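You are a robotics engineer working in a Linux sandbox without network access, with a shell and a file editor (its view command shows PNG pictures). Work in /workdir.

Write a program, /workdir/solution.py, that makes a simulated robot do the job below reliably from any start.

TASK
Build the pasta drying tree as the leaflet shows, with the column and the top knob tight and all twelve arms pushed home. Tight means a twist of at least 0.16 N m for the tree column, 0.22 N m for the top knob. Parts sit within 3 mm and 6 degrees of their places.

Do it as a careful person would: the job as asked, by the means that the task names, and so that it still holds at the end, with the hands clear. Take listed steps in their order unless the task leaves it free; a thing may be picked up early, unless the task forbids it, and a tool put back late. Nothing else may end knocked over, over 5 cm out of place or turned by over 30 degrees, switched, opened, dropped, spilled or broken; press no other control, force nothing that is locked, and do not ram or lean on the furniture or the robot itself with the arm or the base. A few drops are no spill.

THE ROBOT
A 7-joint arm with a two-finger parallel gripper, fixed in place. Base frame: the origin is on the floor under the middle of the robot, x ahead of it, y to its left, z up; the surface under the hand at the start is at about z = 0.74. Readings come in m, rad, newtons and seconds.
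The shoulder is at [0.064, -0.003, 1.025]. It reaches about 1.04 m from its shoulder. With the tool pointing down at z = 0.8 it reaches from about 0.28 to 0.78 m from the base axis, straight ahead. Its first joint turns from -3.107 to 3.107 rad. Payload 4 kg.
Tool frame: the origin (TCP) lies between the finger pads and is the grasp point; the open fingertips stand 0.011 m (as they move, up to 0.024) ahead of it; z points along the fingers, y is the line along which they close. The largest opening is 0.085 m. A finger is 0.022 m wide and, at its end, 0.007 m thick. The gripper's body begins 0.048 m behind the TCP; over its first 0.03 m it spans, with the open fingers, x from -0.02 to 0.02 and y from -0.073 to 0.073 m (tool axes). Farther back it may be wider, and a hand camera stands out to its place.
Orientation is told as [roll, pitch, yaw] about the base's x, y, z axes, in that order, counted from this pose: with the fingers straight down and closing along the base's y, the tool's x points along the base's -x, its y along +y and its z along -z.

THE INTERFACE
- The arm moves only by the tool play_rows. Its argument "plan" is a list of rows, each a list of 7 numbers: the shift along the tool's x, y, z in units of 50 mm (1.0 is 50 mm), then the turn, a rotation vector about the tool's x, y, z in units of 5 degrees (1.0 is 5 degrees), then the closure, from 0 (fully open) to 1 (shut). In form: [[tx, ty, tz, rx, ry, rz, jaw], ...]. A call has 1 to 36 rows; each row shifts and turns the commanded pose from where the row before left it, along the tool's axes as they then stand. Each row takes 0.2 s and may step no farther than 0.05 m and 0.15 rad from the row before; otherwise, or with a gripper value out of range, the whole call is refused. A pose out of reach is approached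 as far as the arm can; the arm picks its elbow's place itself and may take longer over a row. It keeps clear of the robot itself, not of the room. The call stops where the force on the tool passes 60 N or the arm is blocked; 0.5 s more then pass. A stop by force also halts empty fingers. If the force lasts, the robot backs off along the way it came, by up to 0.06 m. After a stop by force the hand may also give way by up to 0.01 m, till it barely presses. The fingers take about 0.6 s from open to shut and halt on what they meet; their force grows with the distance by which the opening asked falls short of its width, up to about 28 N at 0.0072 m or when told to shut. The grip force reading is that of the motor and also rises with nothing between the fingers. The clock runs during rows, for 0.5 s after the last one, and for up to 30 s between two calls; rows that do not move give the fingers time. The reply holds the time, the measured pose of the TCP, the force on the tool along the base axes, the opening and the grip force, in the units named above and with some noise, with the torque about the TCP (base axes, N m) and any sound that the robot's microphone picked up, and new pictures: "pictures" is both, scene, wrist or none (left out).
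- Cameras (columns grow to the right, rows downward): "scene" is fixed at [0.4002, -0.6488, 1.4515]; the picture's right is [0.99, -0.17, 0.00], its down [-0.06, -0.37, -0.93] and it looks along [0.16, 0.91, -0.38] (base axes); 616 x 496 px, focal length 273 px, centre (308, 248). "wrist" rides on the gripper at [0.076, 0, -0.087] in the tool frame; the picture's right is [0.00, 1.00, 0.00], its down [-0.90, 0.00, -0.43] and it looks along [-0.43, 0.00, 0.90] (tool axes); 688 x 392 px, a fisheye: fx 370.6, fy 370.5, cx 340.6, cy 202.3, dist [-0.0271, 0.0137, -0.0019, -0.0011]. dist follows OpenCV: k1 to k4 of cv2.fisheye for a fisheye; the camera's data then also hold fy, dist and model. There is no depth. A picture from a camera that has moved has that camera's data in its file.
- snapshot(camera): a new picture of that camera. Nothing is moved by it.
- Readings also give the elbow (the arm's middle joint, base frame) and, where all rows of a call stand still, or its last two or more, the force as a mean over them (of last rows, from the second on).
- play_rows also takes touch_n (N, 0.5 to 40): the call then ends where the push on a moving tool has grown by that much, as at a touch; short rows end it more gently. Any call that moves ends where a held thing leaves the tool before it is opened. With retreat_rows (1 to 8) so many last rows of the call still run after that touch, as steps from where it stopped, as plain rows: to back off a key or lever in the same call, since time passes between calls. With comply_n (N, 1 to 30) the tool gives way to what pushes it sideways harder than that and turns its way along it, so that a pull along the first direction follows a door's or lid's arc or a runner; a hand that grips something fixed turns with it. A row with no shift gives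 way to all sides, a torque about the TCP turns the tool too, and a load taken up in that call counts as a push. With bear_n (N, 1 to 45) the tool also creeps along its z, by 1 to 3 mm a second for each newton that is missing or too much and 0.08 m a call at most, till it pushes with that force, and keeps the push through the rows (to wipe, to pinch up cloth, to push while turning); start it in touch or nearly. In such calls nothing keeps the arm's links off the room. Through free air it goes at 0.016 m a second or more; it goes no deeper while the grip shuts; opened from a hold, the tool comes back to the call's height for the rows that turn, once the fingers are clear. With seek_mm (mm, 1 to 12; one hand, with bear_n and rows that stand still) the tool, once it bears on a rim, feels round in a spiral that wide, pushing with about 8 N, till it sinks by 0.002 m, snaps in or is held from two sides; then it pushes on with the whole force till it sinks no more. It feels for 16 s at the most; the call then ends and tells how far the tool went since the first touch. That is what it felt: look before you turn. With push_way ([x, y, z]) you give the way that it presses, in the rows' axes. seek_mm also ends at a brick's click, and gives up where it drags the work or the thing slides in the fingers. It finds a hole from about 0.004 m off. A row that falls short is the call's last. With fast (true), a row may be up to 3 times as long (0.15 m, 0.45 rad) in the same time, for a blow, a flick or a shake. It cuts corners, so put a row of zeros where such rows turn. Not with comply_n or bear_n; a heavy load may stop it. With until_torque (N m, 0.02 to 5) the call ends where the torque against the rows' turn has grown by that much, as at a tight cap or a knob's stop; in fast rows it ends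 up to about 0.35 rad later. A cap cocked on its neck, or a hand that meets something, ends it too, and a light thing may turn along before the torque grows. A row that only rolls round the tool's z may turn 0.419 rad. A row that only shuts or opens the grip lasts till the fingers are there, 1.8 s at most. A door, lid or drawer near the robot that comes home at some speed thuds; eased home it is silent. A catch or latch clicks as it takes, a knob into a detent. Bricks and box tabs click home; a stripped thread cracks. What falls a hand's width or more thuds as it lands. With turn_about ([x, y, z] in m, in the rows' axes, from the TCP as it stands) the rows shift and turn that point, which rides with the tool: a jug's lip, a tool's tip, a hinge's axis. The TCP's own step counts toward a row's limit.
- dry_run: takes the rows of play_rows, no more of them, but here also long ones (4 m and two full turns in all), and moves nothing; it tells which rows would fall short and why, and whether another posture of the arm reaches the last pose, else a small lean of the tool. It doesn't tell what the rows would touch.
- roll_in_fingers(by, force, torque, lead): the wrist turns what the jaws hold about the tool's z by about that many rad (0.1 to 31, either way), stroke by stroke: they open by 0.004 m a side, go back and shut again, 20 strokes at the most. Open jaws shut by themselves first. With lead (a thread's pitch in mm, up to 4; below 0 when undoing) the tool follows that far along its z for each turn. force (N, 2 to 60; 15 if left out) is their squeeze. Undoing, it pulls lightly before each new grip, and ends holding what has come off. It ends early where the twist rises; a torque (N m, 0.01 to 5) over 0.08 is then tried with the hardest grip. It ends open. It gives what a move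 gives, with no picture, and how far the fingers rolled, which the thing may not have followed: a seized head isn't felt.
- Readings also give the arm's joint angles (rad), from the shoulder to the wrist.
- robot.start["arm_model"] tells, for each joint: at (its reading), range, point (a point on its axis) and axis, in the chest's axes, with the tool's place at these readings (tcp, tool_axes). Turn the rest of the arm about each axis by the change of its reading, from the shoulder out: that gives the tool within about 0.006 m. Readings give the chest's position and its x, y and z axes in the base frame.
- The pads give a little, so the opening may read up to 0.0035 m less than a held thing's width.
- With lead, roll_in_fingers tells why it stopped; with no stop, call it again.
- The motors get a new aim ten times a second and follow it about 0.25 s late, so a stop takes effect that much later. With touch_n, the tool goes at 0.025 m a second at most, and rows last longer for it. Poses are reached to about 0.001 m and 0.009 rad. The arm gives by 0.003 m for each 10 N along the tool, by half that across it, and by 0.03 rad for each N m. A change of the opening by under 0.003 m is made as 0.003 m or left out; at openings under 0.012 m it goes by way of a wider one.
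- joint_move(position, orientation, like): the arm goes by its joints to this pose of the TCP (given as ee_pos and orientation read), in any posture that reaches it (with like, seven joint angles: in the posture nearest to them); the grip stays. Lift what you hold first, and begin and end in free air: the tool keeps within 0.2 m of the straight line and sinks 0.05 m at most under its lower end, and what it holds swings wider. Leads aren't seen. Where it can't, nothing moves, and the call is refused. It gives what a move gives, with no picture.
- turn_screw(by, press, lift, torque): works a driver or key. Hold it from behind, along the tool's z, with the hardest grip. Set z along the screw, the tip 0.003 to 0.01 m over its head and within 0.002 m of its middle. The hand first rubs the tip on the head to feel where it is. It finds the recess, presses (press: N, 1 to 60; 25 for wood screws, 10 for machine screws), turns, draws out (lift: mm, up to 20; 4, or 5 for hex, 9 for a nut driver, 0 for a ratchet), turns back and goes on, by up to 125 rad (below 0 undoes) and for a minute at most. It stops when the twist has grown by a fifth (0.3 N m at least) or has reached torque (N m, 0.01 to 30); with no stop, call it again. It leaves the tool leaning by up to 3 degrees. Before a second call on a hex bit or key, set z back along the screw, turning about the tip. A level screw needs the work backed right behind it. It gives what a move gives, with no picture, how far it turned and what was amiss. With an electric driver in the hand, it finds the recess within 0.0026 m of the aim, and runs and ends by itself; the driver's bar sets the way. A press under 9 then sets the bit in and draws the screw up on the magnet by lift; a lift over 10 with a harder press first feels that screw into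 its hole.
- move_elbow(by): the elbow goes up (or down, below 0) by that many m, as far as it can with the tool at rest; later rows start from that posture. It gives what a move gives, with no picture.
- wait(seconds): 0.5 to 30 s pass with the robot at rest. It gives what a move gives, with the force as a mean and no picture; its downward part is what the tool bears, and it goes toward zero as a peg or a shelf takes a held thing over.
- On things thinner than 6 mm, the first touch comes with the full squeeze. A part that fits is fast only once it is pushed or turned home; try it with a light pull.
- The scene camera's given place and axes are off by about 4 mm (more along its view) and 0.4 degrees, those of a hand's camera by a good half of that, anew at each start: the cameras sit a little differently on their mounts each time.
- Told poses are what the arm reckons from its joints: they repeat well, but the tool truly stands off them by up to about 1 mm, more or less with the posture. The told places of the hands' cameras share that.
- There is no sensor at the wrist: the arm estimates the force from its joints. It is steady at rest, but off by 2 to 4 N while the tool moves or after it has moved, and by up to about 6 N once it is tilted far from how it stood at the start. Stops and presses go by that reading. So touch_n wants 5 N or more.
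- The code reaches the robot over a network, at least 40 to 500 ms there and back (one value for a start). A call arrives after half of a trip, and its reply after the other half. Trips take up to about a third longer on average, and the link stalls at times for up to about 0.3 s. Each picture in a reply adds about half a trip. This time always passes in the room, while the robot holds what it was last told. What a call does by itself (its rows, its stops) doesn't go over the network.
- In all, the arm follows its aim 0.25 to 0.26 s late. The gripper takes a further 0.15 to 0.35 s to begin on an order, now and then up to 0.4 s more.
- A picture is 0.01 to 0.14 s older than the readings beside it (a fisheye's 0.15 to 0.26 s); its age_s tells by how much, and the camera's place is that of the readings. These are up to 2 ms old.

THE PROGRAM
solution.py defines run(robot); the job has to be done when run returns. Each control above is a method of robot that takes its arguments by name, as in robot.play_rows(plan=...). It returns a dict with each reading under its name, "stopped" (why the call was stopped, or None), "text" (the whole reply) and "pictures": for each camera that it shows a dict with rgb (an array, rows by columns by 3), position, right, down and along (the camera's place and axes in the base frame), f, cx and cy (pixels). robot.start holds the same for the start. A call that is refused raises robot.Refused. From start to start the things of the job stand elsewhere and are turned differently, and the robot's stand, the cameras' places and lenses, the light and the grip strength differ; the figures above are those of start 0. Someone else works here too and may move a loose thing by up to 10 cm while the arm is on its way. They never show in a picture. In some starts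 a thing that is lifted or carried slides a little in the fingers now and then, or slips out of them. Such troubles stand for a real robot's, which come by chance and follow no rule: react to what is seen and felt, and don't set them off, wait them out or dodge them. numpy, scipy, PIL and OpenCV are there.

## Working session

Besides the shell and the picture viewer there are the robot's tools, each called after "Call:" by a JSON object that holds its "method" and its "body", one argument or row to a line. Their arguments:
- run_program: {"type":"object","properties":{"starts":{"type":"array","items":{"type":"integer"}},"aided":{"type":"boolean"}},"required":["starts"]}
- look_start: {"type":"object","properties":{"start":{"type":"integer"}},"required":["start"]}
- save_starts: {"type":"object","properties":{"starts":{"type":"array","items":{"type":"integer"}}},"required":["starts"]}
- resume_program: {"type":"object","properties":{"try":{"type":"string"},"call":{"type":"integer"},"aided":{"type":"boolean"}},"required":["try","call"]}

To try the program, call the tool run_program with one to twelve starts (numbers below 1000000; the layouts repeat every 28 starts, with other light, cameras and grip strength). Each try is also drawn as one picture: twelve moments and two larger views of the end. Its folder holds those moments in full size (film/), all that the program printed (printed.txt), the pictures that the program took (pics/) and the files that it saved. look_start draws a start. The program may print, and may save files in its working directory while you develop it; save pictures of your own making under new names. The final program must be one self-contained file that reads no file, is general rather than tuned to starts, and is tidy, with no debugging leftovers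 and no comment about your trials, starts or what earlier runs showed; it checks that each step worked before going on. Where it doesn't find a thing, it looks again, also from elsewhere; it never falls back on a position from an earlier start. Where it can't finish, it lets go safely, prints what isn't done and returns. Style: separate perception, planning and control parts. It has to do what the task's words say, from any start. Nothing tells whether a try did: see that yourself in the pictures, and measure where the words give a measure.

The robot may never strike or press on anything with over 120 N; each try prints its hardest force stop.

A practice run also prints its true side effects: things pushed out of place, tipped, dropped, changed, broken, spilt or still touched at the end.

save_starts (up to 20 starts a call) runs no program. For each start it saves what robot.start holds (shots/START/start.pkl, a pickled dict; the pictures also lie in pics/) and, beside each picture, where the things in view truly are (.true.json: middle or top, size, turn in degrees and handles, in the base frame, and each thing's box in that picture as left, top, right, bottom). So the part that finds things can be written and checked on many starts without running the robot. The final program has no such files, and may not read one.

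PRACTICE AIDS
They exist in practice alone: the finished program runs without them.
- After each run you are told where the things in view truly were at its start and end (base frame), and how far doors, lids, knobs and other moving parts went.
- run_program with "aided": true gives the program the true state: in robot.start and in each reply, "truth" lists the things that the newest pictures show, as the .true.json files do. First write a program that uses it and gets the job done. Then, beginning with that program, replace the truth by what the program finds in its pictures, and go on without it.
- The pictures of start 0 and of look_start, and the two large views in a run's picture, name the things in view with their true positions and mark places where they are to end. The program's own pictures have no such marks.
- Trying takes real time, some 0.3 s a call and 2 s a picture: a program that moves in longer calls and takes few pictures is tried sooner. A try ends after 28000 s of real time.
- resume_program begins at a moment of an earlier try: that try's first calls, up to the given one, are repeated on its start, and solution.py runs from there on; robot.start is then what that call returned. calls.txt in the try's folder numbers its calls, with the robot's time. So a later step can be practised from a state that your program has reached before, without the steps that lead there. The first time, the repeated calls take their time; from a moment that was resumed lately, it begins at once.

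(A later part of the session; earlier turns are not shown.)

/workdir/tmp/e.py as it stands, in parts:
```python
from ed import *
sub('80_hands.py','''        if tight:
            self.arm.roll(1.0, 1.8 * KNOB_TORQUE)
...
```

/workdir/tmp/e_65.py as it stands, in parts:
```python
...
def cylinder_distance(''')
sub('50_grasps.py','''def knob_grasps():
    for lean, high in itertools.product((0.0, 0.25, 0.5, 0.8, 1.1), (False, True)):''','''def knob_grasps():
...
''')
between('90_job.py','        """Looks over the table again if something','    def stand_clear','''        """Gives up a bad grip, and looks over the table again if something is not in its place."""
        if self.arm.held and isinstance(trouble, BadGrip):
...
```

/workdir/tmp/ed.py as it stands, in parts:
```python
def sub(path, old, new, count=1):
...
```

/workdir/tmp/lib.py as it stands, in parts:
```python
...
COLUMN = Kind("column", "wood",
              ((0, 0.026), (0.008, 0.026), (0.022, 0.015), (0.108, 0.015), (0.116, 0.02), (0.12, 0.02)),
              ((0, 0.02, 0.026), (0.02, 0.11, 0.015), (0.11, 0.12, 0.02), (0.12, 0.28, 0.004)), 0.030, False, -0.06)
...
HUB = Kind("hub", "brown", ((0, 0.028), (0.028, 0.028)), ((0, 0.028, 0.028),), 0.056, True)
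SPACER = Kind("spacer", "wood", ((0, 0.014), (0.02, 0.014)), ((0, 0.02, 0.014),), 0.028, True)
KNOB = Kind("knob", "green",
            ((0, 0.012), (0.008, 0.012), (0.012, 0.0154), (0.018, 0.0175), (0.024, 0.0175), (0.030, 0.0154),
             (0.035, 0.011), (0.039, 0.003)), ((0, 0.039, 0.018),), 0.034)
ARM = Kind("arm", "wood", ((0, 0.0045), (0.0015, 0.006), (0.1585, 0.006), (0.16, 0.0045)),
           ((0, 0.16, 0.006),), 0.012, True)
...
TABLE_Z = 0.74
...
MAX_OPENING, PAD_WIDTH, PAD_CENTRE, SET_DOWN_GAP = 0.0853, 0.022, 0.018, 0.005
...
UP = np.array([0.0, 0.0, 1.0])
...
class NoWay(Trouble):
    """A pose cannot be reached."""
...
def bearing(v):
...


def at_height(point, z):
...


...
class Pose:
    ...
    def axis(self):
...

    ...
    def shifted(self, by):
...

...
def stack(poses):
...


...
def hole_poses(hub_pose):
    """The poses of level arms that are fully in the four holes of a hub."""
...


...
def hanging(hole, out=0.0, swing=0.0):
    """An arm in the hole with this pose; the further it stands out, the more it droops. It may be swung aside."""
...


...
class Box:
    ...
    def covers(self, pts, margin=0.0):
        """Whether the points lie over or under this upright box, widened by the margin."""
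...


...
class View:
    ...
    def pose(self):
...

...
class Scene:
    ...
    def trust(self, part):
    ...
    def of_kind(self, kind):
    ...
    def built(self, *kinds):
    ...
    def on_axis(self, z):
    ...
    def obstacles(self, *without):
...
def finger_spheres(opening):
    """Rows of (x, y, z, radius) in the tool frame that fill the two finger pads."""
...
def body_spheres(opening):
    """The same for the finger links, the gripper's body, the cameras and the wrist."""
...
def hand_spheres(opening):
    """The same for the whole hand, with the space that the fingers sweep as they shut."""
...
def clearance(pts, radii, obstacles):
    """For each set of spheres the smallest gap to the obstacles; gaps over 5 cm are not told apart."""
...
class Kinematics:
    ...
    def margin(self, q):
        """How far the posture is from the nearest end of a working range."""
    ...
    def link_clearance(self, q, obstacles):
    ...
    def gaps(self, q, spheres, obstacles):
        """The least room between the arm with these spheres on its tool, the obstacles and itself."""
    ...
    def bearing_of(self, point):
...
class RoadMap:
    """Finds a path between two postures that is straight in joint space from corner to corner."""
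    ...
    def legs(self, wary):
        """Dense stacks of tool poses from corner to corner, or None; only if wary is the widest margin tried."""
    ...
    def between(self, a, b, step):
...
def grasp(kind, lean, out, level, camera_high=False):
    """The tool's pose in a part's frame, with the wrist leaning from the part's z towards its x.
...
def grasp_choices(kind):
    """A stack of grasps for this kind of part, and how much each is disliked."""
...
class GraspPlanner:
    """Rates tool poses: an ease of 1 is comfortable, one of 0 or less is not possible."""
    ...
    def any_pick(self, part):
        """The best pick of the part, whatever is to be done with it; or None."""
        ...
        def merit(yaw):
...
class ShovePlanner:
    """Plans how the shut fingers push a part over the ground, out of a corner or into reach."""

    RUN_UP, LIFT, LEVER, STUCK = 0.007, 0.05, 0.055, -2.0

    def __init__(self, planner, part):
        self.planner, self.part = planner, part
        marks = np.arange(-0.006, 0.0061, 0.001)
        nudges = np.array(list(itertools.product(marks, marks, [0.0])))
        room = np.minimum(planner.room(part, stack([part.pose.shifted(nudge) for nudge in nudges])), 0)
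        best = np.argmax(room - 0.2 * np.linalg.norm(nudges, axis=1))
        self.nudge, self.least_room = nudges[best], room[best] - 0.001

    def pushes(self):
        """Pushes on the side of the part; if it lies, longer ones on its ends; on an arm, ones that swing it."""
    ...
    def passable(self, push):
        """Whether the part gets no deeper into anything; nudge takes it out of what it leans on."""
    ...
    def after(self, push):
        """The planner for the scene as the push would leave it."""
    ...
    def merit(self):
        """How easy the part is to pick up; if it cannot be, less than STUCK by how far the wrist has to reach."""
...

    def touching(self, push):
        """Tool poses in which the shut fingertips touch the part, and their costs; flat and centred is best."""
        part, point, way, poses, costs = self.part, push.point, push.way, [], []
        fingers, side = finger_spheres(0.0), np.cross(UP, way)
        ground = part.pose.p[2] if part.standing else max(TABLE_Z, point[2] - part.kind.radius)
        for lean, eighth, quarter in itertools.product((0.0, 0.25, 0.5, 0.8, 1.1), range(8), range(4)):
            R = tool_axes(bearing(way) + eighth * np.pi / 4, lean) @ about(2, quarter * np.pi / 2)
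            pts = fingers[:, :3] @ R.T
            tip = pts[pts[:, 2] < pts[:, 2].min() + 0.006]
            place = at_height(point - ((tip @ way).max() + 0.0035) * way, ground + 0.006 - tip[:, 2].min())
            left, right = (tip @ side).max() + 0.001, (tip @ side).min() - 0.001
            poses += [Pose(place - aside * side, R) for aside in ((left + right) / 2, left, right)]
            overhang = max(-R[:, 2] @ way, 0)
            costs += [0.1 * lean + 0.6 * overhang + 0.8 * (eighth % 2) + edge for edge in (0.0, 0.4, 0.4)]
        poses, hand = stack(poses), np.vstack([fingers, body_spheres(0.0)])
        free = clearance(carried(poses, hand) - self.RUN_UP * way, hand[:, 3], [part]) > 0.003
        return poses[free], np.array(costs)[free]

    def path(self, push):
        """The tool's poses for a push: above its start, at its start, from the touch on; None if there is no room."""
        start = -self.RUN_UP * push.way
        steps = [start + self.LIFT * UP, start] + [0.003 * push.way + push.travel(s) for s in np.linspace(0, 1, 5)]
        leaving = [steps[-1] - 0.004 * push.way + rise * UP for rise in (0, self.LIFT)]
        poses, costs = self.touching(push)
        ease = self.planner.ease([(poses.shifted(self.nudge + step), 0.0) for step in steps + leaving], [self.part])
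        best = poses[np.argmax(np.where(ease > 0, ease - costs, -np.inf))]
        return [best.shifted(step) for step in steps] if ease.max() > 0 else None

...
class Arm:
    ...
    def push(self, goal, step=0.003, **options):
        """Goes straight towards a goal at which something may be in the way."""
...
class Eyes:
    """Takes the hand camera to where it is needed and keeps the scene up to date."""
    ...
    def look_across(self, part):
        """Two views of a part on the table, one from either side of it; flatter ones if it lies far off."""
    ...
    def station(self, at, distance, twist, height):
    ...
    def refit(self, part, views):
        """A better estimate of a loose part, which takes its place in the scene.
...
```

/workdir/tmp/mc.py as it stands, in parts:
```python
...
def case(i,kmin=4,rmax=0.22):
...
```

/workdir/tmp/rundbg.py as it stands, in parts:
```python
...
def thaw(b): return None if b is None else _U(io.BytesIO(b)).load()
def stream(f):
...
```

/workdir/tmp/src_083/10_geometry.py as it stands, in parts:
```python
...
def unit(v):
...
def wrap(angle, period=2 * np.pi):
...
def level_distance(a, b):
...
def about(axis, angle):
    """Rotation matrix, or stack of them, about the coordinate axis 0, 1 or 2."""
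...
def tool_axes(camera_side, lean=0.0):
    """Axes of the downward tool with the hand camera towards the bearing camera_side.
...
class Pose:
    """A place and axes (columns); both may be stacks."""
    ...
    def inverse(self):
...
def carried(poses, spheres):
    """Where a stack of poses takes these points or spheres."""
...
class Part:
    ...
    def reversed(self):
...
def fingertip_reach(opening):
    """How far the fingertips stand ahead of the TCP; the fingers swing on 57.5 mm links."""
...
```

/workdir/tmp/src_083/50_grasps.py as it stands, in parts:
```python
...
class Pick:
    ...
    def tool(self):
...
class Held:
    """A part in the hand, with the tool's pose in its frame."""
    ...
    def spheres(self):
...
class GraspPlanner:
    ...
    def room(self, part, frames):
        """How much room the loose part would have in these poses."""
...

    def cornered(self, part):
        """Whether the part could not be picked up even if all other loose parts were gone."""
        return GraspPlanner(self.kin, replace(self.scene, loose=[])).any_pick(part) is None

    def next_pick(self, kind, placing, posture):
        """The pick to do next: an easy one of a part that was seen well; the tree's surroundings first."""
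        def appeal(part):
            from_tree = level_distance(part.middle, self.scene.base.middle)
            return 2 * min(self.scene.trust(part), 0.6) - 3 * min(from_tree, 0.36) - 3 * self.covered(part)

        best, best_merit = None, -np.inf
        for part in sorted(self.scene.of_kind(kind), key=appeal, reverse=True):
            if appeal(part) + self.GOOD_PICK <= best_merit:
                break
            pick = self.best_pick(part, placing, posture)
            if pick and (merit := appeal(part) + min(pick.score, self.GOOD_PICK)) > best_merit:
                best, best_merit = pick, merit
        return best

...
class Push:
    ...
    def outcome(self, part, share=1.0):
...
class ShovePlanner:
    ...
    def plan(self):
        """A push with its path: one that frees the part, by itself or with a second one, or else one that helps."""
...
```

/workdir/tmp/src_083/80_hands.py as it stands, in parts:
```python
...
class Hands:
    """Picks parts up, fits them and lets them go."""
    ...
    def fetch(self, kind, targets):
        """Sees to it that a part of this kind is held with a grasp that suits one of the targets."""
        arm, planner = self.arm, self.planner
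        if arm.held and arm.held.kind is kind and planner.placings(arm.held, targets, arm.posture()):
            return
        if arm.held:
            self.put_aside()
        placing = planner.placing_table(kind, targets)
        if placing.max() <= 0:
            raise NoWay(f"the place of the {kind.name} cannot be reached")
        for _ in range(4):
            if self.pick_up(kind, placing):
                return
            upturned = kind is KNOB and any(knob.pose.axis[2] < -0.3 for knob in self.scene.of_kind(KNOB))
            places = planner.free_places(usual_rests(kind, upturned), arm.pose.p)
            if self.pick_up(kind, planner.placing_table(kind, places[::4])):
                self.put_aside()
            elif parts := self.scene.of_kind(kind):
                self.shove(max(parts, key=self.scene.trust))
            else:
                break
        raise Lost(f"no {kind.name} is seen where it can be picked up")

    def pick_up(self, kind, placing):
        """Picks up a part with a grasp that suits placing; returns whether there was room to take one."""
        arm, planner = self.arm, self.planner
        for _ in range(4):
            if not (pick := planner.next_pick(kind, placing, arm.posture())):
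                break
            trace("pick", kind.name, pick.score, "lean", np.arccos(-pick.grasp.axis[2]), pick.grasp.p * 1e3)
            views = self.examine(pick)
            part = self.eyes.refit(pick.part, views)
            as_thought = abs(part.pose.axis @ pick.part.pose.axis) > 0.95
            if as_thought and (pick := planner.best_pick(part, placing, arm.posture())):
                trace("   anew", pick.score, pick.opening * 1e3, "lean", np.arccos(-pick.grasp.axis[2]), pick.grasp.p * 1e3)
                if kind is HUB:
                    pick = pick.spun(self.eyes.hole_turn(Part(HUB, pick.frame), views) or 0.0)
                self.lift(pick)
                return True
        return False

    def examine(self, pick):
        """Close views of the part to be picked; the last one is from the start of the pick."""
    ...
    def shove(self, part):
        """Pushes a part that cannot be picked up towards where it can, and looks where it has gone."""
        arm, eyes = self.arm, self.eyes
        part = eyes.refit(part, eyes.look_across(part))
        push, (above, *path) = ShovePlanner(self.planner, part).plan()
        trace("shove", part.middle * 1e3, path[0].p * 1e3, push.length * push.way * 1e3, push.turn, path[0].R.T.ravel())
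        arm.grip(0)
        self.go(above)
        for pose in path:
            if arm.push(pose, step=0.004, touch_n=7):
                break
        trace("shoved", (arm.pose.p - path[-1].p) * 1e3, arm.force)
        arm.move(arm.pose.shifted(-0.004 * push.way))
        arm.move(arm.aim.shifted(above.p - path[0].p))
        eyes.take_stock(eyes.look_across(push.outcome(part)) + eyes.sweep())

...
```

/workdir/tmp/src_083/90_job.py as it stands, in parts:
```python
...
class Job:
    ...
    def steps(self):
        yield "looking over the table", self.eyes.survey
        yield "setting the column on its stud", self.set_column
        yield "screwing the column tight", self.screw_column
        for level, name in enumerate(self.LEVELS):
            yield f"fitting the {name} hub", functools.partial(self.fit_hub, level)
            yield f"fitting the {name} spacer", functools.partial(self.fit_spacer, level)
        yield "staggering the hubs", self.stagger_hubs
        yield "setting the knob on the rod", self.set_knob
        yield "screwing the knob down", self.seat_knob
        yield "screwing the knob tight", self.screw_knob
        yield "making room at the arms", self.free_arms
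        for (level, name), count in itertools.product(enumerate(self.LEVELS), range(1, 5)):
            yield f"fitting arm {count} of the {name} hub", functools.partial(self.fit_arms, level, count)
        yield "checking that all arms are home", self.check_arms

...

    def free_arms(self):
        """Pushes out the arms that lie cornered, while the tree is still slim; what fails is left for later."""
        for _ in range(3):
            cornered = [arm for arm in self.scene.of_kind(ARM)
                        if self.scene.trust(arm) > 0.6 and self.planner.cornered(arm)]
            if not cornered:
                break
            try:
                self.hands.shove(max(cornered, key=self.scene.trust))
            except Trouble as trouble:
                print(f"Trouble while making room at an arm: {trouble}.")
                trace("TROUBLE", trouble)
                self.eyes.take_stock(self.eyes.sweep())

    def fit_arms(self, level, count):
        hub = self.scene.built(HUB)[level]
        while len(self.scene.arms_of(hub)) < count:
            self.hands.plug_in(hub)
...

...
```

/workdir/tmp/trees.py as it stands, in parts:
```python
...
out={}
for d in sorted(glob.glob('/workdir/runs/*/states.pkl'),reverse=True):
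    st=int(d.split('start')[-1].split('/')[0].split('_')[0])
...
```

View /workdir/tmp/o.png

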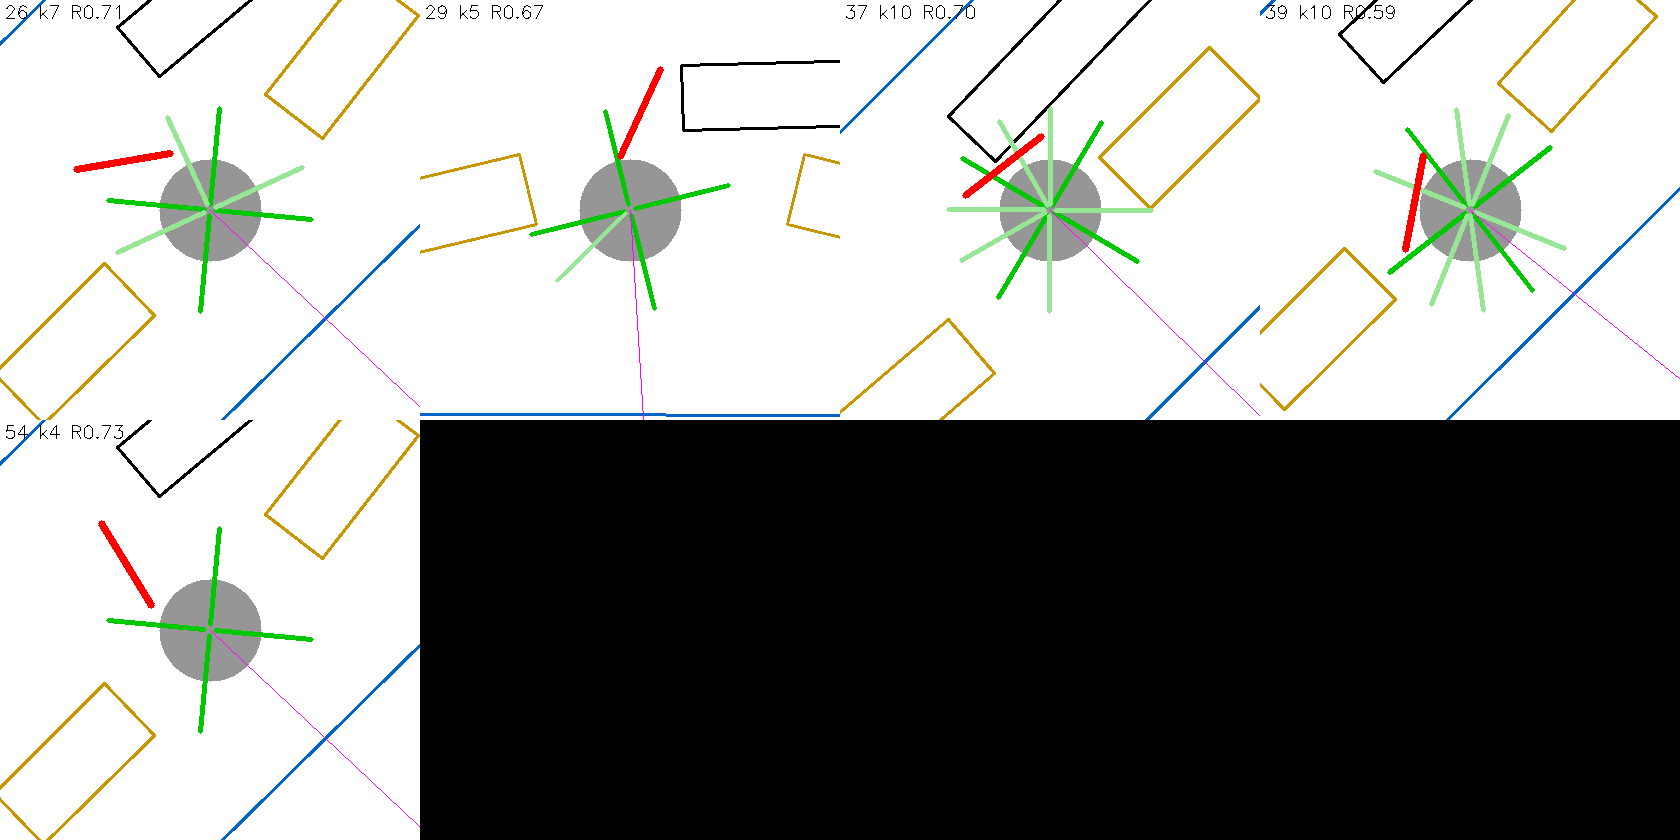

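```bash
cd /workdir/tmp && cat > mc2.py <<'EOF'
from mc import *
for i in map(int,sys.argv[1:]):
    kin,scene,k,r=case(i)
    sp=ShovePlanner(GraspPlanner(kin,scene),scene.loose[0])
    print(i,'merit',round(sp.merit(),2))
    for x in sp.pushes():
        if sp.passable(x):
            p=sp.path(x)
            print('  ',int(np.degrees(bearing(x.way))),x.length,round(x.turn,2),'path',p and round(float(np.arccos(-p[0].axis[2])),2),'merit',round(sp.after(x).merit(),2))
EOF
export OMP_NUM_THREADS=1 OPENBLAS_NUM_THREADS=1; (python3 mc2.py 26 29 > a.txt & python3 mc2.py 54 39 > b.txt; wait); cat a.txt b.txt
```

```text
26 merit -3.77
   99 0.03 0.0 path None merit -3.81
   99 0.06 0.0 path None merit -3.85
   99 0.09 0.0 path None merit -3.9
   99 0.12 0.0 path None merit -0.72
   99 0.16 0.0 path None merit -0.77
   99 0.21 0.0 path None merit -4.1
   -170 0.03 0.31 path None merit -3.94
   -170 0.05 0.52 path None merit -4.06
   -170 0.08 0.82 path None merit -0.01
   -80 0.03 0.0 path None merit -3.74
   -80 0.06 0.0 path None merit -3.71
   -80 0.09 0.0 path None merit -0.03
   -80 0.12 0.0 path None merit 0.8
   -80 0.16 0.0 path None merit 0.8
   -80 0.21 0.0 path None merit 0.8
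   9 0.03 0.0 path None merit -3.86
   9 0.06 0.0 path None merit -3.94
   9 0.09 0.0 path None merit -4.03
   9 0.03 0.31 path None merit -4.02
   9 0.05 0.52 path None merit -4.19
   9 0.08 0.82 path None merit -0.29
   9 0.03 -0.31 path None merit -3.63
   9 0.05 -0.52 path None merit -3.55
   9 0.08 -0.82 path None merit -3.49
29 merit -3.43
   -114 0.03 -0.31 path None merit -3.56
   -114 0.05 -0.52 path None merit -3.66
   -24 0.03 0.0 path None merit -3.5
   -24 0.06 0.0 path None merit -3.57
   -24 0.09 0.0 path None merit -3.65
   -24 0.12 0.0 path None merit -3.72
   65 0.03 0.0 path None merit -3.48
   65 0.06 0.0 path None merit -0.53
   65 0.09 0.0 path None merit 0.78
   65 0.03 -0.31 path None merit -3.62
   65 0.05 -0.52 path None merit 0.8
   65 0.08 -0.82 path None merit 0.8
54 merit -3.54
   31 0.03 0.0 path None merit -3.62
   31 0.06 0.0 path None merit -3.71
   31 0.09 0.0 path None merit -3.79
   31 0.12 0.0 path None merit -3.87
   31 0.16 0.0 path None merit -3.99
   121 0.03 0.0 path 0.5 merit -3.58
   121 0.06 0.0 path None merit -3.62
   121 0.09 0.0 path None merit -0.03
   121 0.03 -0.31 path None merit -3.7
   121 0.05 -0.52 path None merit -3.84
   121 0.08 -0.82 path None merit 0.03
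   121 0.03 0.31 path None merit -3.5
   121 0.05 0.52 path None merit -3.51
   121 0.08 0.82 path None merit -3.59
   -58 0.03 0.0 path 0.5 merit -3.51
   -58 0.03 0.31 path None merit -3.5
   -58 0.05 0.52 path None merit -3.54
   -58 0.08 0.82 path None merit 0.16
   -58 0.03 -0.31 path 0.5 merit -3.64
   -58 0.05 -0.52 path 0.5 merit -3.73
   -58 0.08 -0.82 path None merit -0.34
39 merit -3.64
   169 0.03 0.0 path None merit -3.64
   169 0.06 0.0 path None merit 0.48
   -10 0.03 0.0 path None merit -3.64
   -10 0.06 0.0 path None merit -3.65
   -10 0.09 0.0 path None merit -0.2
   -10 0.12 0.0 path None merit 0.17
   -10 0.16 0.0 path None merit 0.45
   -10 0.21 0.0 path None merit 0.8
   79 0.03 0.0 path None merit -3.73
   79 0.06 0.0 path None merit 0.32
   79 0.09 0.0 path None merit 0.8
   79 0.03 0.31 path None merit -3.46
   79 0.05 0.52 path None merit -3.36
   79 0.08 0.82 path None merit -3.23
   79 0.03 -0.31 path None merit -3.89
   79 0.05 -0.52 path None merit 0.8
   79 0.08 -0.82 path None merit 0.8
```

```bash
cd /workdir/tmp && cat > mc3.py <<'EOF'
from mc import *
for i in map(int,sys.argv[1:]):
    kin,scene,k,r=case(i); a=scene.loose[0]
    obst=scene.obstacles(a)
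    ends=sorted([a.pose.p,a.reversed().p],key=lambda p:level_distance(p,scene.base.middle))
    for name,pt in (('inner',ends[0]+0.025*unit(ends[1]-ends[0])),('mid',a.middle),('outer',ends[1]-0.025*unit(ends[1]-ends[0]))):
        opts=list(itertools.product(np.arange(0,1.46,0.12),np.radians(np.arange(0,360,15)),np.radians(np.arange(0,360,45))))
        R=np.array([tool_axes(az,l)@about(2,ro) for l,az,ro in opts])
        P=Pose(pt+0.004*UP-R[:,:,2]*fingertip_reach(0.0),R)
        q=kin.inverse(P); m=kin.margin(q); sp=body_spheres(0.0)
        body=clearance(carried(P,sp),sp[:,3],obst); link=kin.link_clearance(q,obst); g=kin.gaps(q,sp,obst)
        ok=(m>0)&(g>0.003); o=np.array(opts)
        print(i,name,'reach',(m>0).sum(),'+body',((m>0)&(body>0.003)).sum(),'+link',ok.sum(),'best link',link[(m>0)&(body>0.003)].max(initial=-1).round(3),'leans',np.unique(o[ok,0].round(2)),'az rel',np.unique(np.round(np.degrees(wrap(o[ok,1]-kin.bearing_of(pt))))))
EOF
export OMP_NUM_THREADS=1 OPENBLAS_NUM_THREADS=1; python3 mc3.py 26 29 37 39 54; grep -n "def tool_axes" -A8 ../src/10_geometry.py
```

```text
26 inner reach 1218 +body 43 +link 7 best link 0.05 leans [0.96] az rel [-122.  103.  118.]
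26 mid reach 1037 +body 236 +link 29 best link 0.05 leans [0.84 0.96 1.08] az rel [100. 115. 130. 145.]
26 outer reach 713 +body 126 +link 68 best link 0.05 leans [0.24 0.36 0.48 0.6  0.72 0.84 0.96 1.08] az rel [112. 127. 142. 157.]
29 inner reach 1393 +body 92 +link 90 best link 0.05 leans [0.24 0.36 0.48 0.6  0.72 0.84 0.96 1.08] az rel [-138. -123. -108.  -93.  -78.  -63.   72.   87.  102.  117.  132.]
29 mid reach 1257 +body 151 +link 55 best link 0.05 leans [0.12 0.24 0.36 0.48 0.6  0.72 0.84 0.96 1.08] az rel [-166. -151. -136. -121.  -91.  -76.   89.  104.  119.  134.]
29 outer reach 1002 +body 108 +link 17 best link 0.05 leans [0.84 0.96 1.08] az rel [106. 121. 136.]
37 inner reach 1135 +body 4 +link 4 best link 0.05 leans [0.96 1.08] az rel [-131. -101.]
37 mid reach 1083 +body 4 +link 4 best link 0.012 leans [0.84] az rel [104.]
37 outer reach 1060 +body 63 +link 63 best link 0.05 leans [0.6  0.72 0.84 0.96 1.08] az rel [100. 115. 130. 145.]
39 inner reach 1401 +body 72 +link 59 best link 0.05 leans [0.48 0.6  0.72 0.84 0.96 1.08] az rel [-96. -81.  69.  84.  99. 114.]
39 mid reach 1482 +body 75 +link 63 best link 0.05 leans [0.24 0.36 0.48 0.6  0.72 0.84 0.96 1.08] az rel [34. 49. 64. 79. 94.]
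39 outer reach 1551 +body 111 +link 101 best link 0.05 leans [0.24 0.36 0.48 0.6  0.72 0.84 0.96 1.08] az rel [-16.  -1.  14.  29.  44.  59.  74.  89. 104. 119. 134. 149.]
54 inner reach 1226 +body 187 +link 48 best link 0.05 leans [0.36 0.48 0.6  0.72 0.84 0.96 1.08] az rel [-109.  -94.  101.  116.  131.]
54 mid reach 974 +body 366 +link 39 best link 0.05 leans [0.48 0.6  0.96 1.08] az rel [-138. -123. -108.  102.  117.  132.  147.]
54 outer reach 558 +body 194 +link 55 best link 0.05 leans [0.48 0.6  0.72 0.96 1.08] az rel [-137. -122.  118.  133.  148.]
66:def tool_axes(camera_side, lean=0.0):
67-    """Axes of the downward tool with the hand camera towards the bearing camera_side.
68-
69-    A positive lean moves the wrist to the camera's side.
70-    """
71-    return about(2, camera_side) @ about(1, lean) @ about(0, np.pi)
72-
73-
74-@dataclass
```

```bash
cd /workdir/tmp && cat ed.py | head -30 && python3 - <<'EOF'
from ed import *
between('50_grasps.py','    def touching(self, push):','    def path(self, push):','''    def touching(self, push):
        """Tool poses in which the shut fingertips touch the part, and their costs; flat and centred is best."""
        part, point, way, poses, costs = self.part, push.point, push.way, [], []
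        fingers, side = finger_spheres(0.0), np.cross(UP, way)
        ground = part.pose.p[2] if part.standing else max(TABLE_Z, point[2] - part.kind.radius)
        for lean, askew, quarter in itertools.product(self.LEANS, np.radians(np.arange(0, 360, 15)), range(4)):
            R = tool_axes(bearing(way) + askew, lean) @ about(2, quarter * np.pi / 2)
            pts = fingers[:, :3] @ R.T
            tip = pts[pts[:, 2] < pts[:, 2].min() + 0.006]
            place = at_height(point - ((tip @ way).max() + 0.0035) * way, ground + 0.006 - tip[:, 2].min())
            left, right = (tip @ side).max() + 0.001, (tip @ side).min() - 0.001
            poses += [Pose(place - aside * side, R) for aside in ((left + right) / 2, left, right)]
            overhang = max(-R[:, 2] @ way, 0)
            costs += [0.1 * lean + 0.6 * overhang + 0.8 * abs(np.sin(2 * askew)) + edge for edge in (0.0, 0.4, 0.4)]
        poses, hand = stack(poses), np.vstack([fingers, body_spheres(0.0)])
        free = clearance(carried(poses, hand) - self.RUN_UP * way, hand[:, 3], [part]) > 0.003
        return poses[free], np.array(costs)[free]

''')
sub('50_grasps.py','''    RUN_UP, LIFT, LEVER, STUCK = 0.007, 0.05, 0.055, -2.0
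''','''    RUN_UP, LIFT, LEVER, STUCK = 0.007, 0.035, 0.055, -2.0
    LEANS = (0.0, 0.25, 0.5, 0.7, 0.85, 0.95, 1.07)
''')
EOF
cd .. && ./build.sh final && cd tmp && grep -n "def touching" lib.py && export OMP_NUM_THREADS=1 OPENBLAS_NUM_THREADS=1 && time timeout 280 python3 mc.py 26 29 37 39 54 8
```

```text
def sub(path, old, new, count=1):
    path='/workdir/src/'+path if '/' not in path else path
    s=open(path).read(); assert old in s, (path, old); open(path,'w').write(s.replace(old,new,count))
def between(path, a, b, new):
    path='/workdir/src/'+path if '/' not in path else path
    s=open(path).read(); i=s.index(a); j=s.index(b,i) if b else len(s); open(path,'w').write(s[:i]+new+s[j:])
1811:    def touching(self, push):
Counter({1: 3, -1: 2, 2: 1}) time 50.893511056900024 max 21.847575664520264
26 k 7 r 0.165 n 1 t 4.9 [(0.08, np.float64(0.82), 0.95)]
29 k 5 r 0.163 n -1 t 3.5 []
37 k 10 r 0.107 n -1 t 21.8 [(0.03, np.float64(0.31), 0.85)]
39 k 10 r 0.093 n 1 t 5.4 [(0.06, 0.0, 0.85)]
54 k 4 r 0.177 n 2 t 11.3 [(0.03, np.float64(0.31), 0.7), (0.06, 0.0, 0.7)]
8 k 10 r 0.129 n 1 t 3.9 [(0.06, 0.0, 0.85)]
real	0m25.913s
user	0m49.585s
sys	0m1.303s
```

```bash
cd /workdir/tmp && cat > mc4.py <<'EOF'
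from mc import *
import multiprocessing as mp
def grasps2():
    for tilt, level, bite, high in itertools.product((-1.0,-0.8,-0.6, -0.45, -0.3, -0.2, -0.1, 0.0, 0.15, 0.3, 0.45, 0.6), (0.08, 0.095, 0.11, 0.125, 0.145),(0.0045, 0.009), (True, False)):
        pose = grasp(ARM, np.pi / 2 + tilt, PAD_WIDTH / 2 * abs(np.sin(tilt)) - bite, level, high)
        yield pose, 0.8 * abs(tilt + 0.2) + 4 * (level - 0.08) +(tilt<-0.7)
old=lib.arm_grasps
def one(i):
    kin,scene,k,r=case(i); a=scene.loose[0]; out=[]
    pl=GraspPlanner(kin,scene)
    lib.arm_grasps=old; lib.grasp_choices.cache_clear()
    if pl.any_pick(a): return i,1,1,1
    lib.arm_grasps=grasps2; lib.grasp_choices.cache_clear()
    p=pl.any_pick(a)
    pl.PICK_ROLLS=pl.PICK_ROLLS+(-0.55,0.55)
    p2=pl.any_pick(a)
    return i,0,int(bool(p)),int(bool(p2))
if __name__=='__main__':
    with mp.Pool(2) as p: R=np.array(p.map(one,range(280),4))
    print(R[:,1:].mean(0)); print([tuple(map(int,x)) for x in R if not x[1]])
EOF
export OMP_NUM_THREADS=1 OPENBLAS_NUM_THREADS=1; time python3 mc4.py
```

```text
[0.875  0.9143 0.9143]
[(8, 0, 1, 1), (10, 0, 1, 1), (15, 0, 1, 1), (17, 0, 1, 1), (26, 0, 0, 0), (29, 0, 0, 0), (37, 0, 0, 0), (39, 0, 0, 0), (48, 0, 0, 0), (54, 0, 0, 0), (58, 0, 1, 1), (63, 0, 0, 0), (67, 0, 1, 1), (85, 0, 0, 0), (88, 0, 0, 0), (93, 0, 0, 0), (98, 0, 0, 0), (99, 0, 0, 0), (111, 0, 1, 1), (124, 0, 0, 0), (130, 0, 0, 0), (133, 0, 1, 1), (138, 0, 0, 0), (155, 0, 0, 0), (168, 0, 0, 0), (171, 0, 0, 0), (194, 0, 1, 1), (197, 0, 0, 0), (220, 0, 0, 0), (224, 0, 1, 1), (237, 0, 0, 0), (238, 0, 0, 0), (245, 0, 0, 0), (248, 0, 0, 0), (265, 0, 1, 1)]
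real	0m28.477s
user	0m54.316s
sys	0m1.837s
```

```bash
cd /workdir/tmp && export OMP_NUM_THREADS=1 OPENBLAS_NUM_THREADS=1; time python3 mc.py 10 15 17 48 58 63 67 85 88 93 98 99 111 124 130 133 138 155 168 171 194 197 220 224 237 238 245 248 265
```

```text
Counter({1: 26, -1: 3}) time 188.14989018440247 max 61.480990171432495
10 k 8 r 0.121 n 1 t 4.1 [(0.06, 0.0, 0.7)]
15 k 8 r 0.120 n 1 t 4.4 [(0.03, np.float64(0.31), 0.7)]
17 k 7 r 0.134 n 1 t 2.8 [(0.05, np.float64(-0.52), 0.7)]
48 k 10 r 0.141 n 1 t 3.0 [(0.03, 0.0, 0.95)]
58 k 11 r 0.094 n 1 t 3.9 [(0.03, 0.0, 0.7)]
63 k 5 r 0.096 n 1 t 3.1 [(0.06, 0.0, 0.7)]
67 k 9 r 0.116 n 1 t 4.5 [(0.03, 0.0, 0.25)]
85 k 11 r 0.147 n -1 t 21.0 []
88 k 8 r 0.096 n 1 t 3.9 [(0.09, 0.0, 0.85)]
93 k 9 r 0.220 n -1 t 61.5 [(0.08, np.float64(0.82), 0.95), (0.05, np.float64(0.52), 0.95)]
98 k 6 r 0.129 n 1 t 4.2 [(0.09, 0.0, 0.7)]
99 k 8 r 0.127 n 1 t 3.0 [(0.03, 0.0, 0.95)]
111 k 10 r 0.130 n 1 t 5.3 [(0.12, 0.0, 0.7)]
124 k 11 r 0.136 n 1 t 2.4 [(0.08, np.float64(-0.82), 0.7)]
130 k 11 r 0.175 n 1 t 5.1 [(0.03, np.float64(-0.31), 0.85)]
133 k 8 r 0.106 n 1 t 4.3 [(0.03, 0.0, 0.5)]
138 k 8 r 0.167 n 1 t 4.4 [(0.05, np.float64(-0.52), 0.95)]
155 k 8 r 0.102 n 1 t 3.7 [(0.16, 0.0, 0.85)]
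168 k 8 r 0.122 n 1 t 4.7 [(0.05, np.float64(0.52), 0.7)]
171 k 11 r 0.126 n 1 t 4.5 [(0.05, np.float64(0.52), 0.85)]
194 k 11 r 0.116 n 1 t 5.0 [(0.03, np.float64(0.31), 0.5)]
197 k 7 r 0.217 n 1 t 3.3 [(0.09, 0.0, 0.85)]
220 k 11 r 0.110 n -1 t 2.3 []
224 k 9 r 0.108 n 1 t 4.3 [(0.03, 0.0, 0.5)]
237 k 10 r 0.120 n 1 t 5.1 [(0.12, 0.0, 0.7)]
238 k 10 r 0.169 n 1 t 3.1 [(0.05, np.float64(0.52), 0.5)]
245 k 11 r 0.198 n 1 t 4.1 [(0.06, 0.0, 0.7)]
248 k 10 r 0.137 n 1 t 3.2 [(0.03, 0.0, 0.7)]
265 k 10 r 0.108 n 1 t 4.1 [(0.03, 0.0, 0.85)]
real	1m36.401s
user	3m3.680s
sys	0m3.522s
```

```bash
cd /workdir && cat exp/x_corner.py && cat runs/*/printed.txt | grep -h "^Trouble" | sed 's/.*: //' | sed 's/[0-9]\+/N/g' | sort | uniq -c | sort -rn | head -40; grep -n "def hanging" -B1 -A8 src/10_geometry.py src/20_views.py; grep -n "def hole_poses" -A8 src/*.py
```

```text
def _truth(self, label, point, name, r=0.2):
    t = self.arm.robot.r.snapshot(camera='scene').get('truth', []) + [x for b in _S.get('recent', [])[-9:] for x in b]; _S['calls'] += 1
    trace("TRUTH", label, sorted({(tuple(x['centre']), x['yaw'], x.get('tilt')) for x in t if name in x['name'] and level_distance(np.array(x['centre']), point) < r}))

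def _corner(self, off, veer):
    h, arm, pl, sc = self.hands, self.arm, self.planner, self.scene
    L = sc.leaflet; n = unit(at_height(L.pose.R[:, 0], 0)); side = L.pose.R[:, 1]
    foot = at_height(L.pose.world((0, 0, -LEAFLET_HEIGHT / 2)), TABLE_Z + ARM.radius + SET_DOWN_GAP)
    spot = foot - 0.065 * n + off * side
    places = [Target(holding(0.08 * UP, spot, axes_along(s * side)), 0.06 * UP) for s in (1, -1)]
    h.fetch(ARM, places)
    fp = pl.free_places; pl.free_places = lambda kind, near: places
    h.put_aside(); del pl.free_places
    part = sc.loose[-1]
    part = self.eyes.refit(part, self.eyes.look_across(part))
    sp = ShovePlanner(pl, part); gap = (foot - part.middle) @ n - 0.009
    sp.pushes = lambda: [Push(part.middle - 0.006 * n, n, gap * n)]; sp.passable = lambda p: True
    push, (above, start, touch, end) = sp.plan()
    arm.grip(0); h.go(above)
    for pose in (start, touch, end): arm.push(pose, step=0.002, touch_n=7)
    arm.move(arm.pose.shifted(-0.004 * n)); arm.move(arm.aim.shifted(0.05 * UP))
    self.eyes.take_stock(self.eyes.sweep())
    _truth(self, 'cornered', foot, 'drying', 0.25)
    worth = ShovePlanner.worth
    if veer: ShovePlanner.worth = lambda s, p: worth(s, p) + 1.0 * (np.linalg.norm(p.aside) > 0.001)
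    for _ in range(4):
        c = [a for a in sc.of_kind(ARM) if pl.cornered(a)]
        trace('cornered', [a.middle.round(3) for a in c])
        if not c: break
        h.shove(min(c, key=lambda a: level_distance(a.middle, foot)))
        _truth(self, 'after', foot, 'drying', 0.35)
    ShovePlanner.worth = worth
    def dist(a): return abs((a.middle - foot) @ n) + 0.1 * level_distance(a.middle, foot)
    a = min(sc.of_kind(ARM), key=dist)
    for p in sc.of_kind(ARM):
        if p is not a: sc.misses += [p.middle] * 6
    h.fetch(ARM, pl.free_places(ARM, sc.base.middle)); self.eyes.look(); self.eyes.check_held()
    sc.misses.clear()

def _lay(self, kind):
    h, arm, pl, sc = self.hands, self.arm, self.planner, self.scene
    spots = pl.free_places(kind, sc.of_kind(kind)[0].middle)[:4]
    places = [Target(lying(kind, at_height(t.pose.p, TABLE_Z + 0.002), y).pose, 0.06 * UP) for t in spots for y in np.arange(8) * np.pi / 4]
    pl.PLACE_ROLLS = (0,)
    h.fetch(kind, places)
    frame = h.bring(places); del pl.PLACE_ROLLS
    arm.move(frame @ arm.held.grasp, step=0.005)
    h.let_go(kind)
    self.eyes.take_stock(self.eyes.sweep())
    _truth(self, 'laid', frame.p, kind.name)
    strays = [p for p in sc.of_kind(kind) if not p.standing]
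    if strays:
        for p in sc.of_kind(kind):
            if p is not strays[0]: sc.misses += [p.middle] * 6
        h.fetch(kind, [Target(upright(sc.on_axis(stack_height(1))), 0.12 * UP, kind is HUB)])
        self.eyes.look(); self.eyes.check_held()
        h.put_aside()
        sc.misses.clear()
        _truth(self, 'stood', arm.pose.p, kind.name)

def _steps(self):
    yield "survey", self.eyes.survey
    yield "corner", functools.partial(_corner, self, 0.03, False)
    yield "corner veer", functools.partial(_corner, self, 0.0, True)
    for kind in (SPACER, HUB):
        yield "lay " + kind.name, functools.partial(_lay, self, kind)
Job.steps = _steps
Job.ATTEMPTS = 2
Job.work = lambda self: [self.persist(*s) for s in self.left]
     48 the arm has shifted in the fingers.
     35 the arm cannot be brought to its place as it is held.
     33 the arm lies where it can neither be picked up nor pushed away.
     23 no arm is seen where it can be picked up.
     20 the arm has left the fingers.
     15 the fingers closed to N mm and not on the arm.
     12 the hub has left the fingers.
     12 the arm is no longer where it was seen.
     11 the hubs do not stay staggered.
     11 the arm does not go into its hole.
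     10 the force on the tool passed its limit at N N (the readings are from after the stop); the commanded pose is now the measured one).
     10 no knob is seen where it can be picked up.
      8 the hub is no longer where it was seen.
      7 the arm fell short of a pose.
      6 there is no room to look from.
      5 there is no room for the fingers at the arm.
      5 the knob has left the fingers.
      5 the fingers closed to N mm and not on the hub.
      5 it fell short.
      4 there is no way to look over the table.
      4 the spacer is no longer where it was seen.
      4 the spacer cannot be brought to its place as it is held.
      4 the fingers met something on their way to a part.
      4 the fingers closed to N mm and not on the spacer.
      3 the spacer has left the fingers.
      3 the arm is not in its hole.
      2 there is no room to turn the hub.
      2 the knob does not get tight.
      2 the holes of the hub are not seen.
      2 the force on the tool passed its limit at N N (the readings are from after the stop); the commanded pose is now the measured one.
      2 the column is no longer where it was seen.
      2 the column has left the fingers.
      2 the column does not go on its post.
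      2 the base was not found.
      1 there is no clear path to a pose.
      1 the pictures gave too little to compute with (zero-size array to reduction operation maximum which has no identity).
      1 the knob is not on the tree.
      1 the knob does not go on its post.
      1 the hub has shifted in the fingers.
      1 the held thing left the tool; the commanded pose is now the measured one.
src/10_geometry.py-225-
src/10_geometry.py:226:def hanging(hole, out=0.0, swing=0.0):
src/10_geometry.py-227-    """An arm in the hole with this pose; the further it stands out, the more it droops. It may be swung aside."""
src/10_geometry.py-228-    droop = ARM_DROOP * ARM_BEARING / (ARM_BEARING - out)
src/10_geometry.py-229-    return Part(ARM, hole.advanced(out).turned(mouth_of(hole), droop * np.cross(UP, hole.axis) + swing * UP))
src/10_geometry.py-230-
src/10_geometry.py-231-
src/10_geometry.py-232-@dataclass(eq=False)
src/10_geometry.py-233-class Box:
src/10_geometry.py-234-    pose: Pose
src/10_geometry.py:216:def hole_poses(hub_pose):
src/10_geometry.py-217-    """The poses of level arms that are fully in the four holes of a hub."""
src/10_geometry.py-218-    ways = heading(bearing(hub_pose.R[:, 0]) + np.arange(4) * np.pi / 2)
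src/10_geometry.py-219-    return [Pose(hub_pose.advanced(HUB.length / 2).p + HOLE_BOTTOM * way, axes_along(way)) for way in ways]
src/10_geometry.py-220-
src/10_geometry.py-221-
src/10_geometry.py-222-def mouth_of(hole):
src/10_geometry.py-223-    return hole.advanced(HUB.radius - HOLE_BOTTOM).p
src/10_geometry.py-224-
```

```bash
cd /workdir/tmp && cat > rackc.py <<'EOF'
from rundbg import *
import time, multiprocessing as mp
def one(d):
    S=stream(d)
    for k,name,b in S:
        s=thaw(b); sc=s['scene']
        if sc.built(KNOB) and len(sc.of_kind(ARM))==12 and len(sc.built(HUB))==3: break
    else: return None
    full=replace(sc,loose=[],mounted=sc.built(COLUMN,HUB,SPACER,KNOB)+[hanging(h) for hub in sc.built(HUB) for h in hole_poses(hub.pose)])
    pl=GraspPlanner(s['kin'],full); t0=time.time()
    r=[(round(float(level_distance(a.middle,sc.base.middle)),2),any(rk.covers(a.middle) for rk in sc.racks)) for a in sc.of_kind(ARM) if pl.any_pick(a) is None]
    return d.split('/')[-2],r,round(time.time()-t0,1)
if __name__=='__main__':
    seen={}
    for d in sorted(glob.glob('/workdir/runs/*/states.pkl'),reverse=True):
        st=int(d.split('start')[-1].split('/')[0].split('_')[0])
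        seen.setdefault(st%28,[]).append(d)
    with mp.Pool(2) as p:
        for r in p.imap(one,[d for v in seen.values() for d in v[:2]]):
            if r: print(r)
EOF
export OMP_NUM_THREADS=1 OPENBLAS_NUM_THREADS=1; time python3 rackc.py
```

```text
('078_start630', [], 1.6)
('047_start14', [], 1.5)
('078_start629', [(0.12, False)], 1.7)
('068_start41', [(0.12, False)], 1.8)
('078_start628', [], 1.8)
('066_start40', [], 2.0)
('078_start627', [], 1.5)
('068_start39', [], 1.5)
('077_start626', [], 1.7)
('076_start626', [], 1.7)
('075_start625', [], 1.2)
('068_start37', [], 1.3)
('075_start624', [], 1.9)
('068_start36', [], 1.9)
('075_start623', [], 1.7)
('066_start35', [], 1.6)
('075_start622', [], 1.5)
('064_start34', [], 1.8)
('075_start616', [(0.16, False), (0.2, False), (0.3, True), (0.28, True)], 2.1)
('074_start616', [(0.16, False), (0.2, False)], 1.9)
('074_start621', [(0.14, False), (0.29, True)], 2.0)
('044_start33', [(0.14, False), (0.29, True)], 1.9)
('074_start620', [(0.51, False)], 1.2)
('060_start32', [(0.51, False)], 1.2)
('074_start619', [(0.57, False)], 1.5)
('068_start59', [(0.57, False)], 1.5)
('074_start618', [], 1.7)
('061_start30', [], 1.6)
('074_start617', [], 1.5)
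('060_start29', [], 1.4)
('073_start611', [], 1.3)
('069_start611', [], 1.3)
('069_start615', [(0.15, False)], 1.5)
('058_start27', [(0.15, False)], 1.5)
('069_start613', [], 1.5)
('068_start501', [], 1.3)
('069_start612', [], 1.7)
('064_start24', [], 1.4)
('069_start610', [], 1.3)
('055_start22', [], 1.3)
('065_start19', [], 2.0)
('064_start19', [], 2.1)
('064_start20', [], 1.8)
('054_start21', [], 1.6)
('053_start18', [], 1.8)
('051_start17', [(0.13, False)], 1.9)
('051_start16', [(0.56, False)], 1.5)
('047_start15', [], 1.8)
real	0m39.552s
user	1m15.280s
sys	0m2.540s
```

```bash
cd /workdir/tmp && python3 - <<'EOF'
from ed import *
between('50_grasps.py','    def cornered(self, part):','    def next_pick(','''    def cornered(self, part):
        """Whether the part could not be picked up beside the finished tree, even if all other loose parts were gone."""
        arms = [hanging(hole) for hub in self.scene.built(HUB) for hole in hole_poses(hub.pose)]
        finished = replace(self.scene, mounted=self.scene.built(COLUMN, HUB, SPACER, KNOB) + arms, loose=[])
        return GraspPlanner(self.kin, finished).any_pick(part) is None

    def due(self, kind):
        """The loose parts of which one is to be taken next; cornered arms go first, while there is the most room."""
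        parts = self.scene.of_kind(kind)
        return [part for part in parts if kind is ARM and self.scene.trust(part) > 0.6 and self.cornered(part)] or parts

''')
sub('50_grasps.py','for part in sorted(self.scene.of_kind(kind), key=appeal, reverse=True):','for part in sorted(self.due(kind), key=appeal, reverse=True):')
sub('80_hands.py','elif parts := self.scene.of_kind(kind):','elif parts := planner.due(kind):')
sub('80_hands.py','''            views = self.examine(pick)
''','''            try:
                views = self.examine(pick)
            except NoWay:
                self.scene.misses.append(pick.part.middle)
                raise
''')
sub('80_hands.py','''        arm, eyes = self.arm, self.eyes
        part = eyes.refit(part, eyes.look_across(part))
''','''        arm, eyes = self.arm, self.eyes
        self.scene.misses.append(part.middle)
        part = eyes.refit(part, eyes.look_across(part))
''')
between('90_job.py','    def free_arms(self):','    def fit_arms(','')
sub('90_job.py','''        yield "making room at the arms", self.free_arms
''','')
EOF
cd .. && ./build.sh final && python3 tmp/lint.py; cd tmp && cat > mc5.py <<'EOF'
from mc import *
import multiprocessing as mp
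def route(kin,scene,q0,pose,opening,extra=None):
    sph=hand_spheres(opening)
    return RoadMap(kin,q0,kin.inverse(pose),sph,scene.obstacles()).legs(False) is not None
def one(i):
    t0=time.time()
    if i<0:
        import off644 as m; kin,scene=m.kin,m.scene
        scene.mounted=m.core+sum(m.allarms,[])[:-i]; scene.loose=[m.stray]
    else: kin,scene,k,r=case(i)
    pl=GraspPlanner(kin,scene); a=scene.loose[0]; log=[]
    class A: pass
    arm=A(); arm.kin=kin; arm.pose=Pose(scene.on_axis(1.2),tool_axes(0.0)); arm.held=None; arm.opening=0.04
    eyes=Eyes(arm,scene,pl)
    st=eyes.station(kin.bearing_of(scene.base.middle),0.44,0.0,1.22); arm.q=kin.inverse(st)
    arm.posture=lambda: arm.q; arm.spheres=lambda o=None: hand_spheres(max(arm.opening,o or 0))
    def travel(goal,obst,opening=None):
        if not route(kin,scene,arm.q,goal,max(opening or 0,arm.opening)): raise NoWay('no path')
        arm.q=kin.inverse(goal); arm.pose=goal
        if opening: arm.opening=opening
    arm.travel=travel; eyes.look=lambda: arm.pose
    hands=Hands(arm,eyes)
    try:
        for n in range(4):
            pick=pl.any_pick(a)
            if pick:
                hands.examine(pick); log.append('pick')
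                arm.q=kin.inverse(pick.tool.shifted(pl.LIFT*UP))
                sph=np.vstack([hand_spheres(0.012),Held(ARM,pick.grasp).spheres()])
                ok=RoadMap(kin,arm.q,kin.inverse(st),sph,scene.obstacles(a)).legs(True) is not None
                log.append('out' if ok else 'NO WAY OUT'); break
            V=eyes.look_across(a)
            push,path=ShovePlanner(pl,a).plan(); arm.opening=0.0
            travel(path[0],None); log.append('shove')
            a=push.outcome(a); scene.loose=[a]; end=path[-1].shifted(-0.004*push.way+0.035*UP); arm.q=kin.inverse(end); arm.pose=end
            eyes.look_across(a); arm.q=kin.inverse(st)
    except Trouble as e: log.append('TROUBLE '+str(e))
    return i,log,round(time.time()-t0,1)
if __name__=='__main__':
    with mp.Pool(2) as p:
        for r in p.imap(one,[int(a) for a in sys.argv[1:]]): print(r,flush=True)
EOF
export OMP_NUM_THREADS=1 OPENBLAS_NUM_THREADS=1; time python3 mc5.py -3 -4 -8 -11 8 10 15 17 26 39 48 54 58 63 67 88 98 99 111 124 130 133 138 155 168 171 194 197 224 237 238 245 0 1 2 3 4 5 6 7 9 11 12 13 14 16 18 19 20 21 22 23 24 25 27 28 30 31 32 33 34 35 36 38 40
```

```text
2997 lines
(-3, ['shove', 'pick', 'out'], 5.5)
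(-4, ['shove', 'pick', 'out'], 6.6)
(-8, ['shove', 'pick', 'out'], 8.6)
(-11, ['shove', 'pick', 'out'], 9.7)
(8, ['shove', 'pick', 'out'], 6.2)
(10, ['shove', 'pick', 'out'], 7.2)
(15, ['shove', 'pick', 'out'], 8.0)
(17, ['shove', 'pick', 'out'], 5.2)
(26, ['shove', 'pick', 'out'], 7.4)
(39, ['shove', 'pick', 'out'], 7.4)
(48, ['shove', 'pick', 'out'], 5.1)
(54, ['shove', 'shove', 'pick', 'out'], 13.3)
(58, ['shove', 'pick', 'out'], 8.6)
(63, ['shove', 'pick', 'out'], 4.4)
(67, ['shove', 'pick', 'out'], 8.2)
(88, ['shove', 'pick', 'out'], 7.0)
(98, ['shove', 'pick', 'out'], 6.9)
(99, ['shove', 'pick', 'out'], 7.5)
(111, ['shove', 'pick', 'out'], 8.8)
(124, ['shove', 'pick', 'out'], 5.0)
(130, ['shove', 'pick', 'out'], 9.4)
(133, ['shove', 'pick', 'out'], 7.0)
(138, ['shove', 'pick', 'out'], 7.2)
(155, ['shove', 'pick', 'out'], 7.9)
(168, ['shove', 'pick', 'out'], 8.9)
(171, ['shove', 'pick', 'out'], 7.8)
(194, ['shove', 'pick', 'out'], 9.3)
(197, ['shove', 'pick', 'out'], 5.2)
(224, ['shove', 'pick', 'out'], 9.9)
(237, ['shove', 'pick', 'out'], 9.5)
(238, ['shove', 'pick', 'out'], 6.9)
(245, ['shove', 'pick', 'out'], 5.6)
(0, ['pick', 'out'], 1.0)
(1, ['pick', 'out'], 1.0)
(2, ['pick', 'out'], 0.7)
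(3, ['pick', 'out'], 0.9)
(4, ['pick', 'out'], 1.1)
(5, ['pick', 'out'], 3.9)
(6, ['pick', 'out'], 0.5)
(7, ['pick', 'out'], 0.8)
(9, ['pick', 'out'], 1.2)
(11, ['pick', 'out'], 0.6)
(12, ['pick', 'out'], 0.5)
(13, ['pick', 'out'], 0.7)
(14, ['pick', 'out'], 0.7)
(16, ['pick', 'out'], 0.5)
(18, ['pick', 'out'], 1.4)
(19, ['pick', 'out'], 0.6)
(20, ['pick', 'out'], 0.9)
(21, ['pick', 'out'], 0.9)
(22, ['pick', 'out'], 0.9)
(23, ['pick', 'out'], 1.1)
(24, ['pick', 'out'], 1.5)
(25, ['pick', 'out'], 1.2)
(27, ['pick', 'out'], 1.7)
(28, ['pick', 'out'], 1.4)
(30, ['pick', 'out'], 0.6)
(31, ['pick', 'out'], 0.7)
(32, ['pick', 'out'], 0.8)
(33, ['pick', 'out'], 0.7)
(34, ['pick', 'out'], 0.7)
(35, ['pick', 'out'], 1.2)
(36, ['pick', 'out'], 3.4)
(38, ['pick', 'out'], 0.5)
(40, ['pick', 'out'], 0.5)
real	2m19.145s
user	4m33.820s
sys	0m0.262s
```

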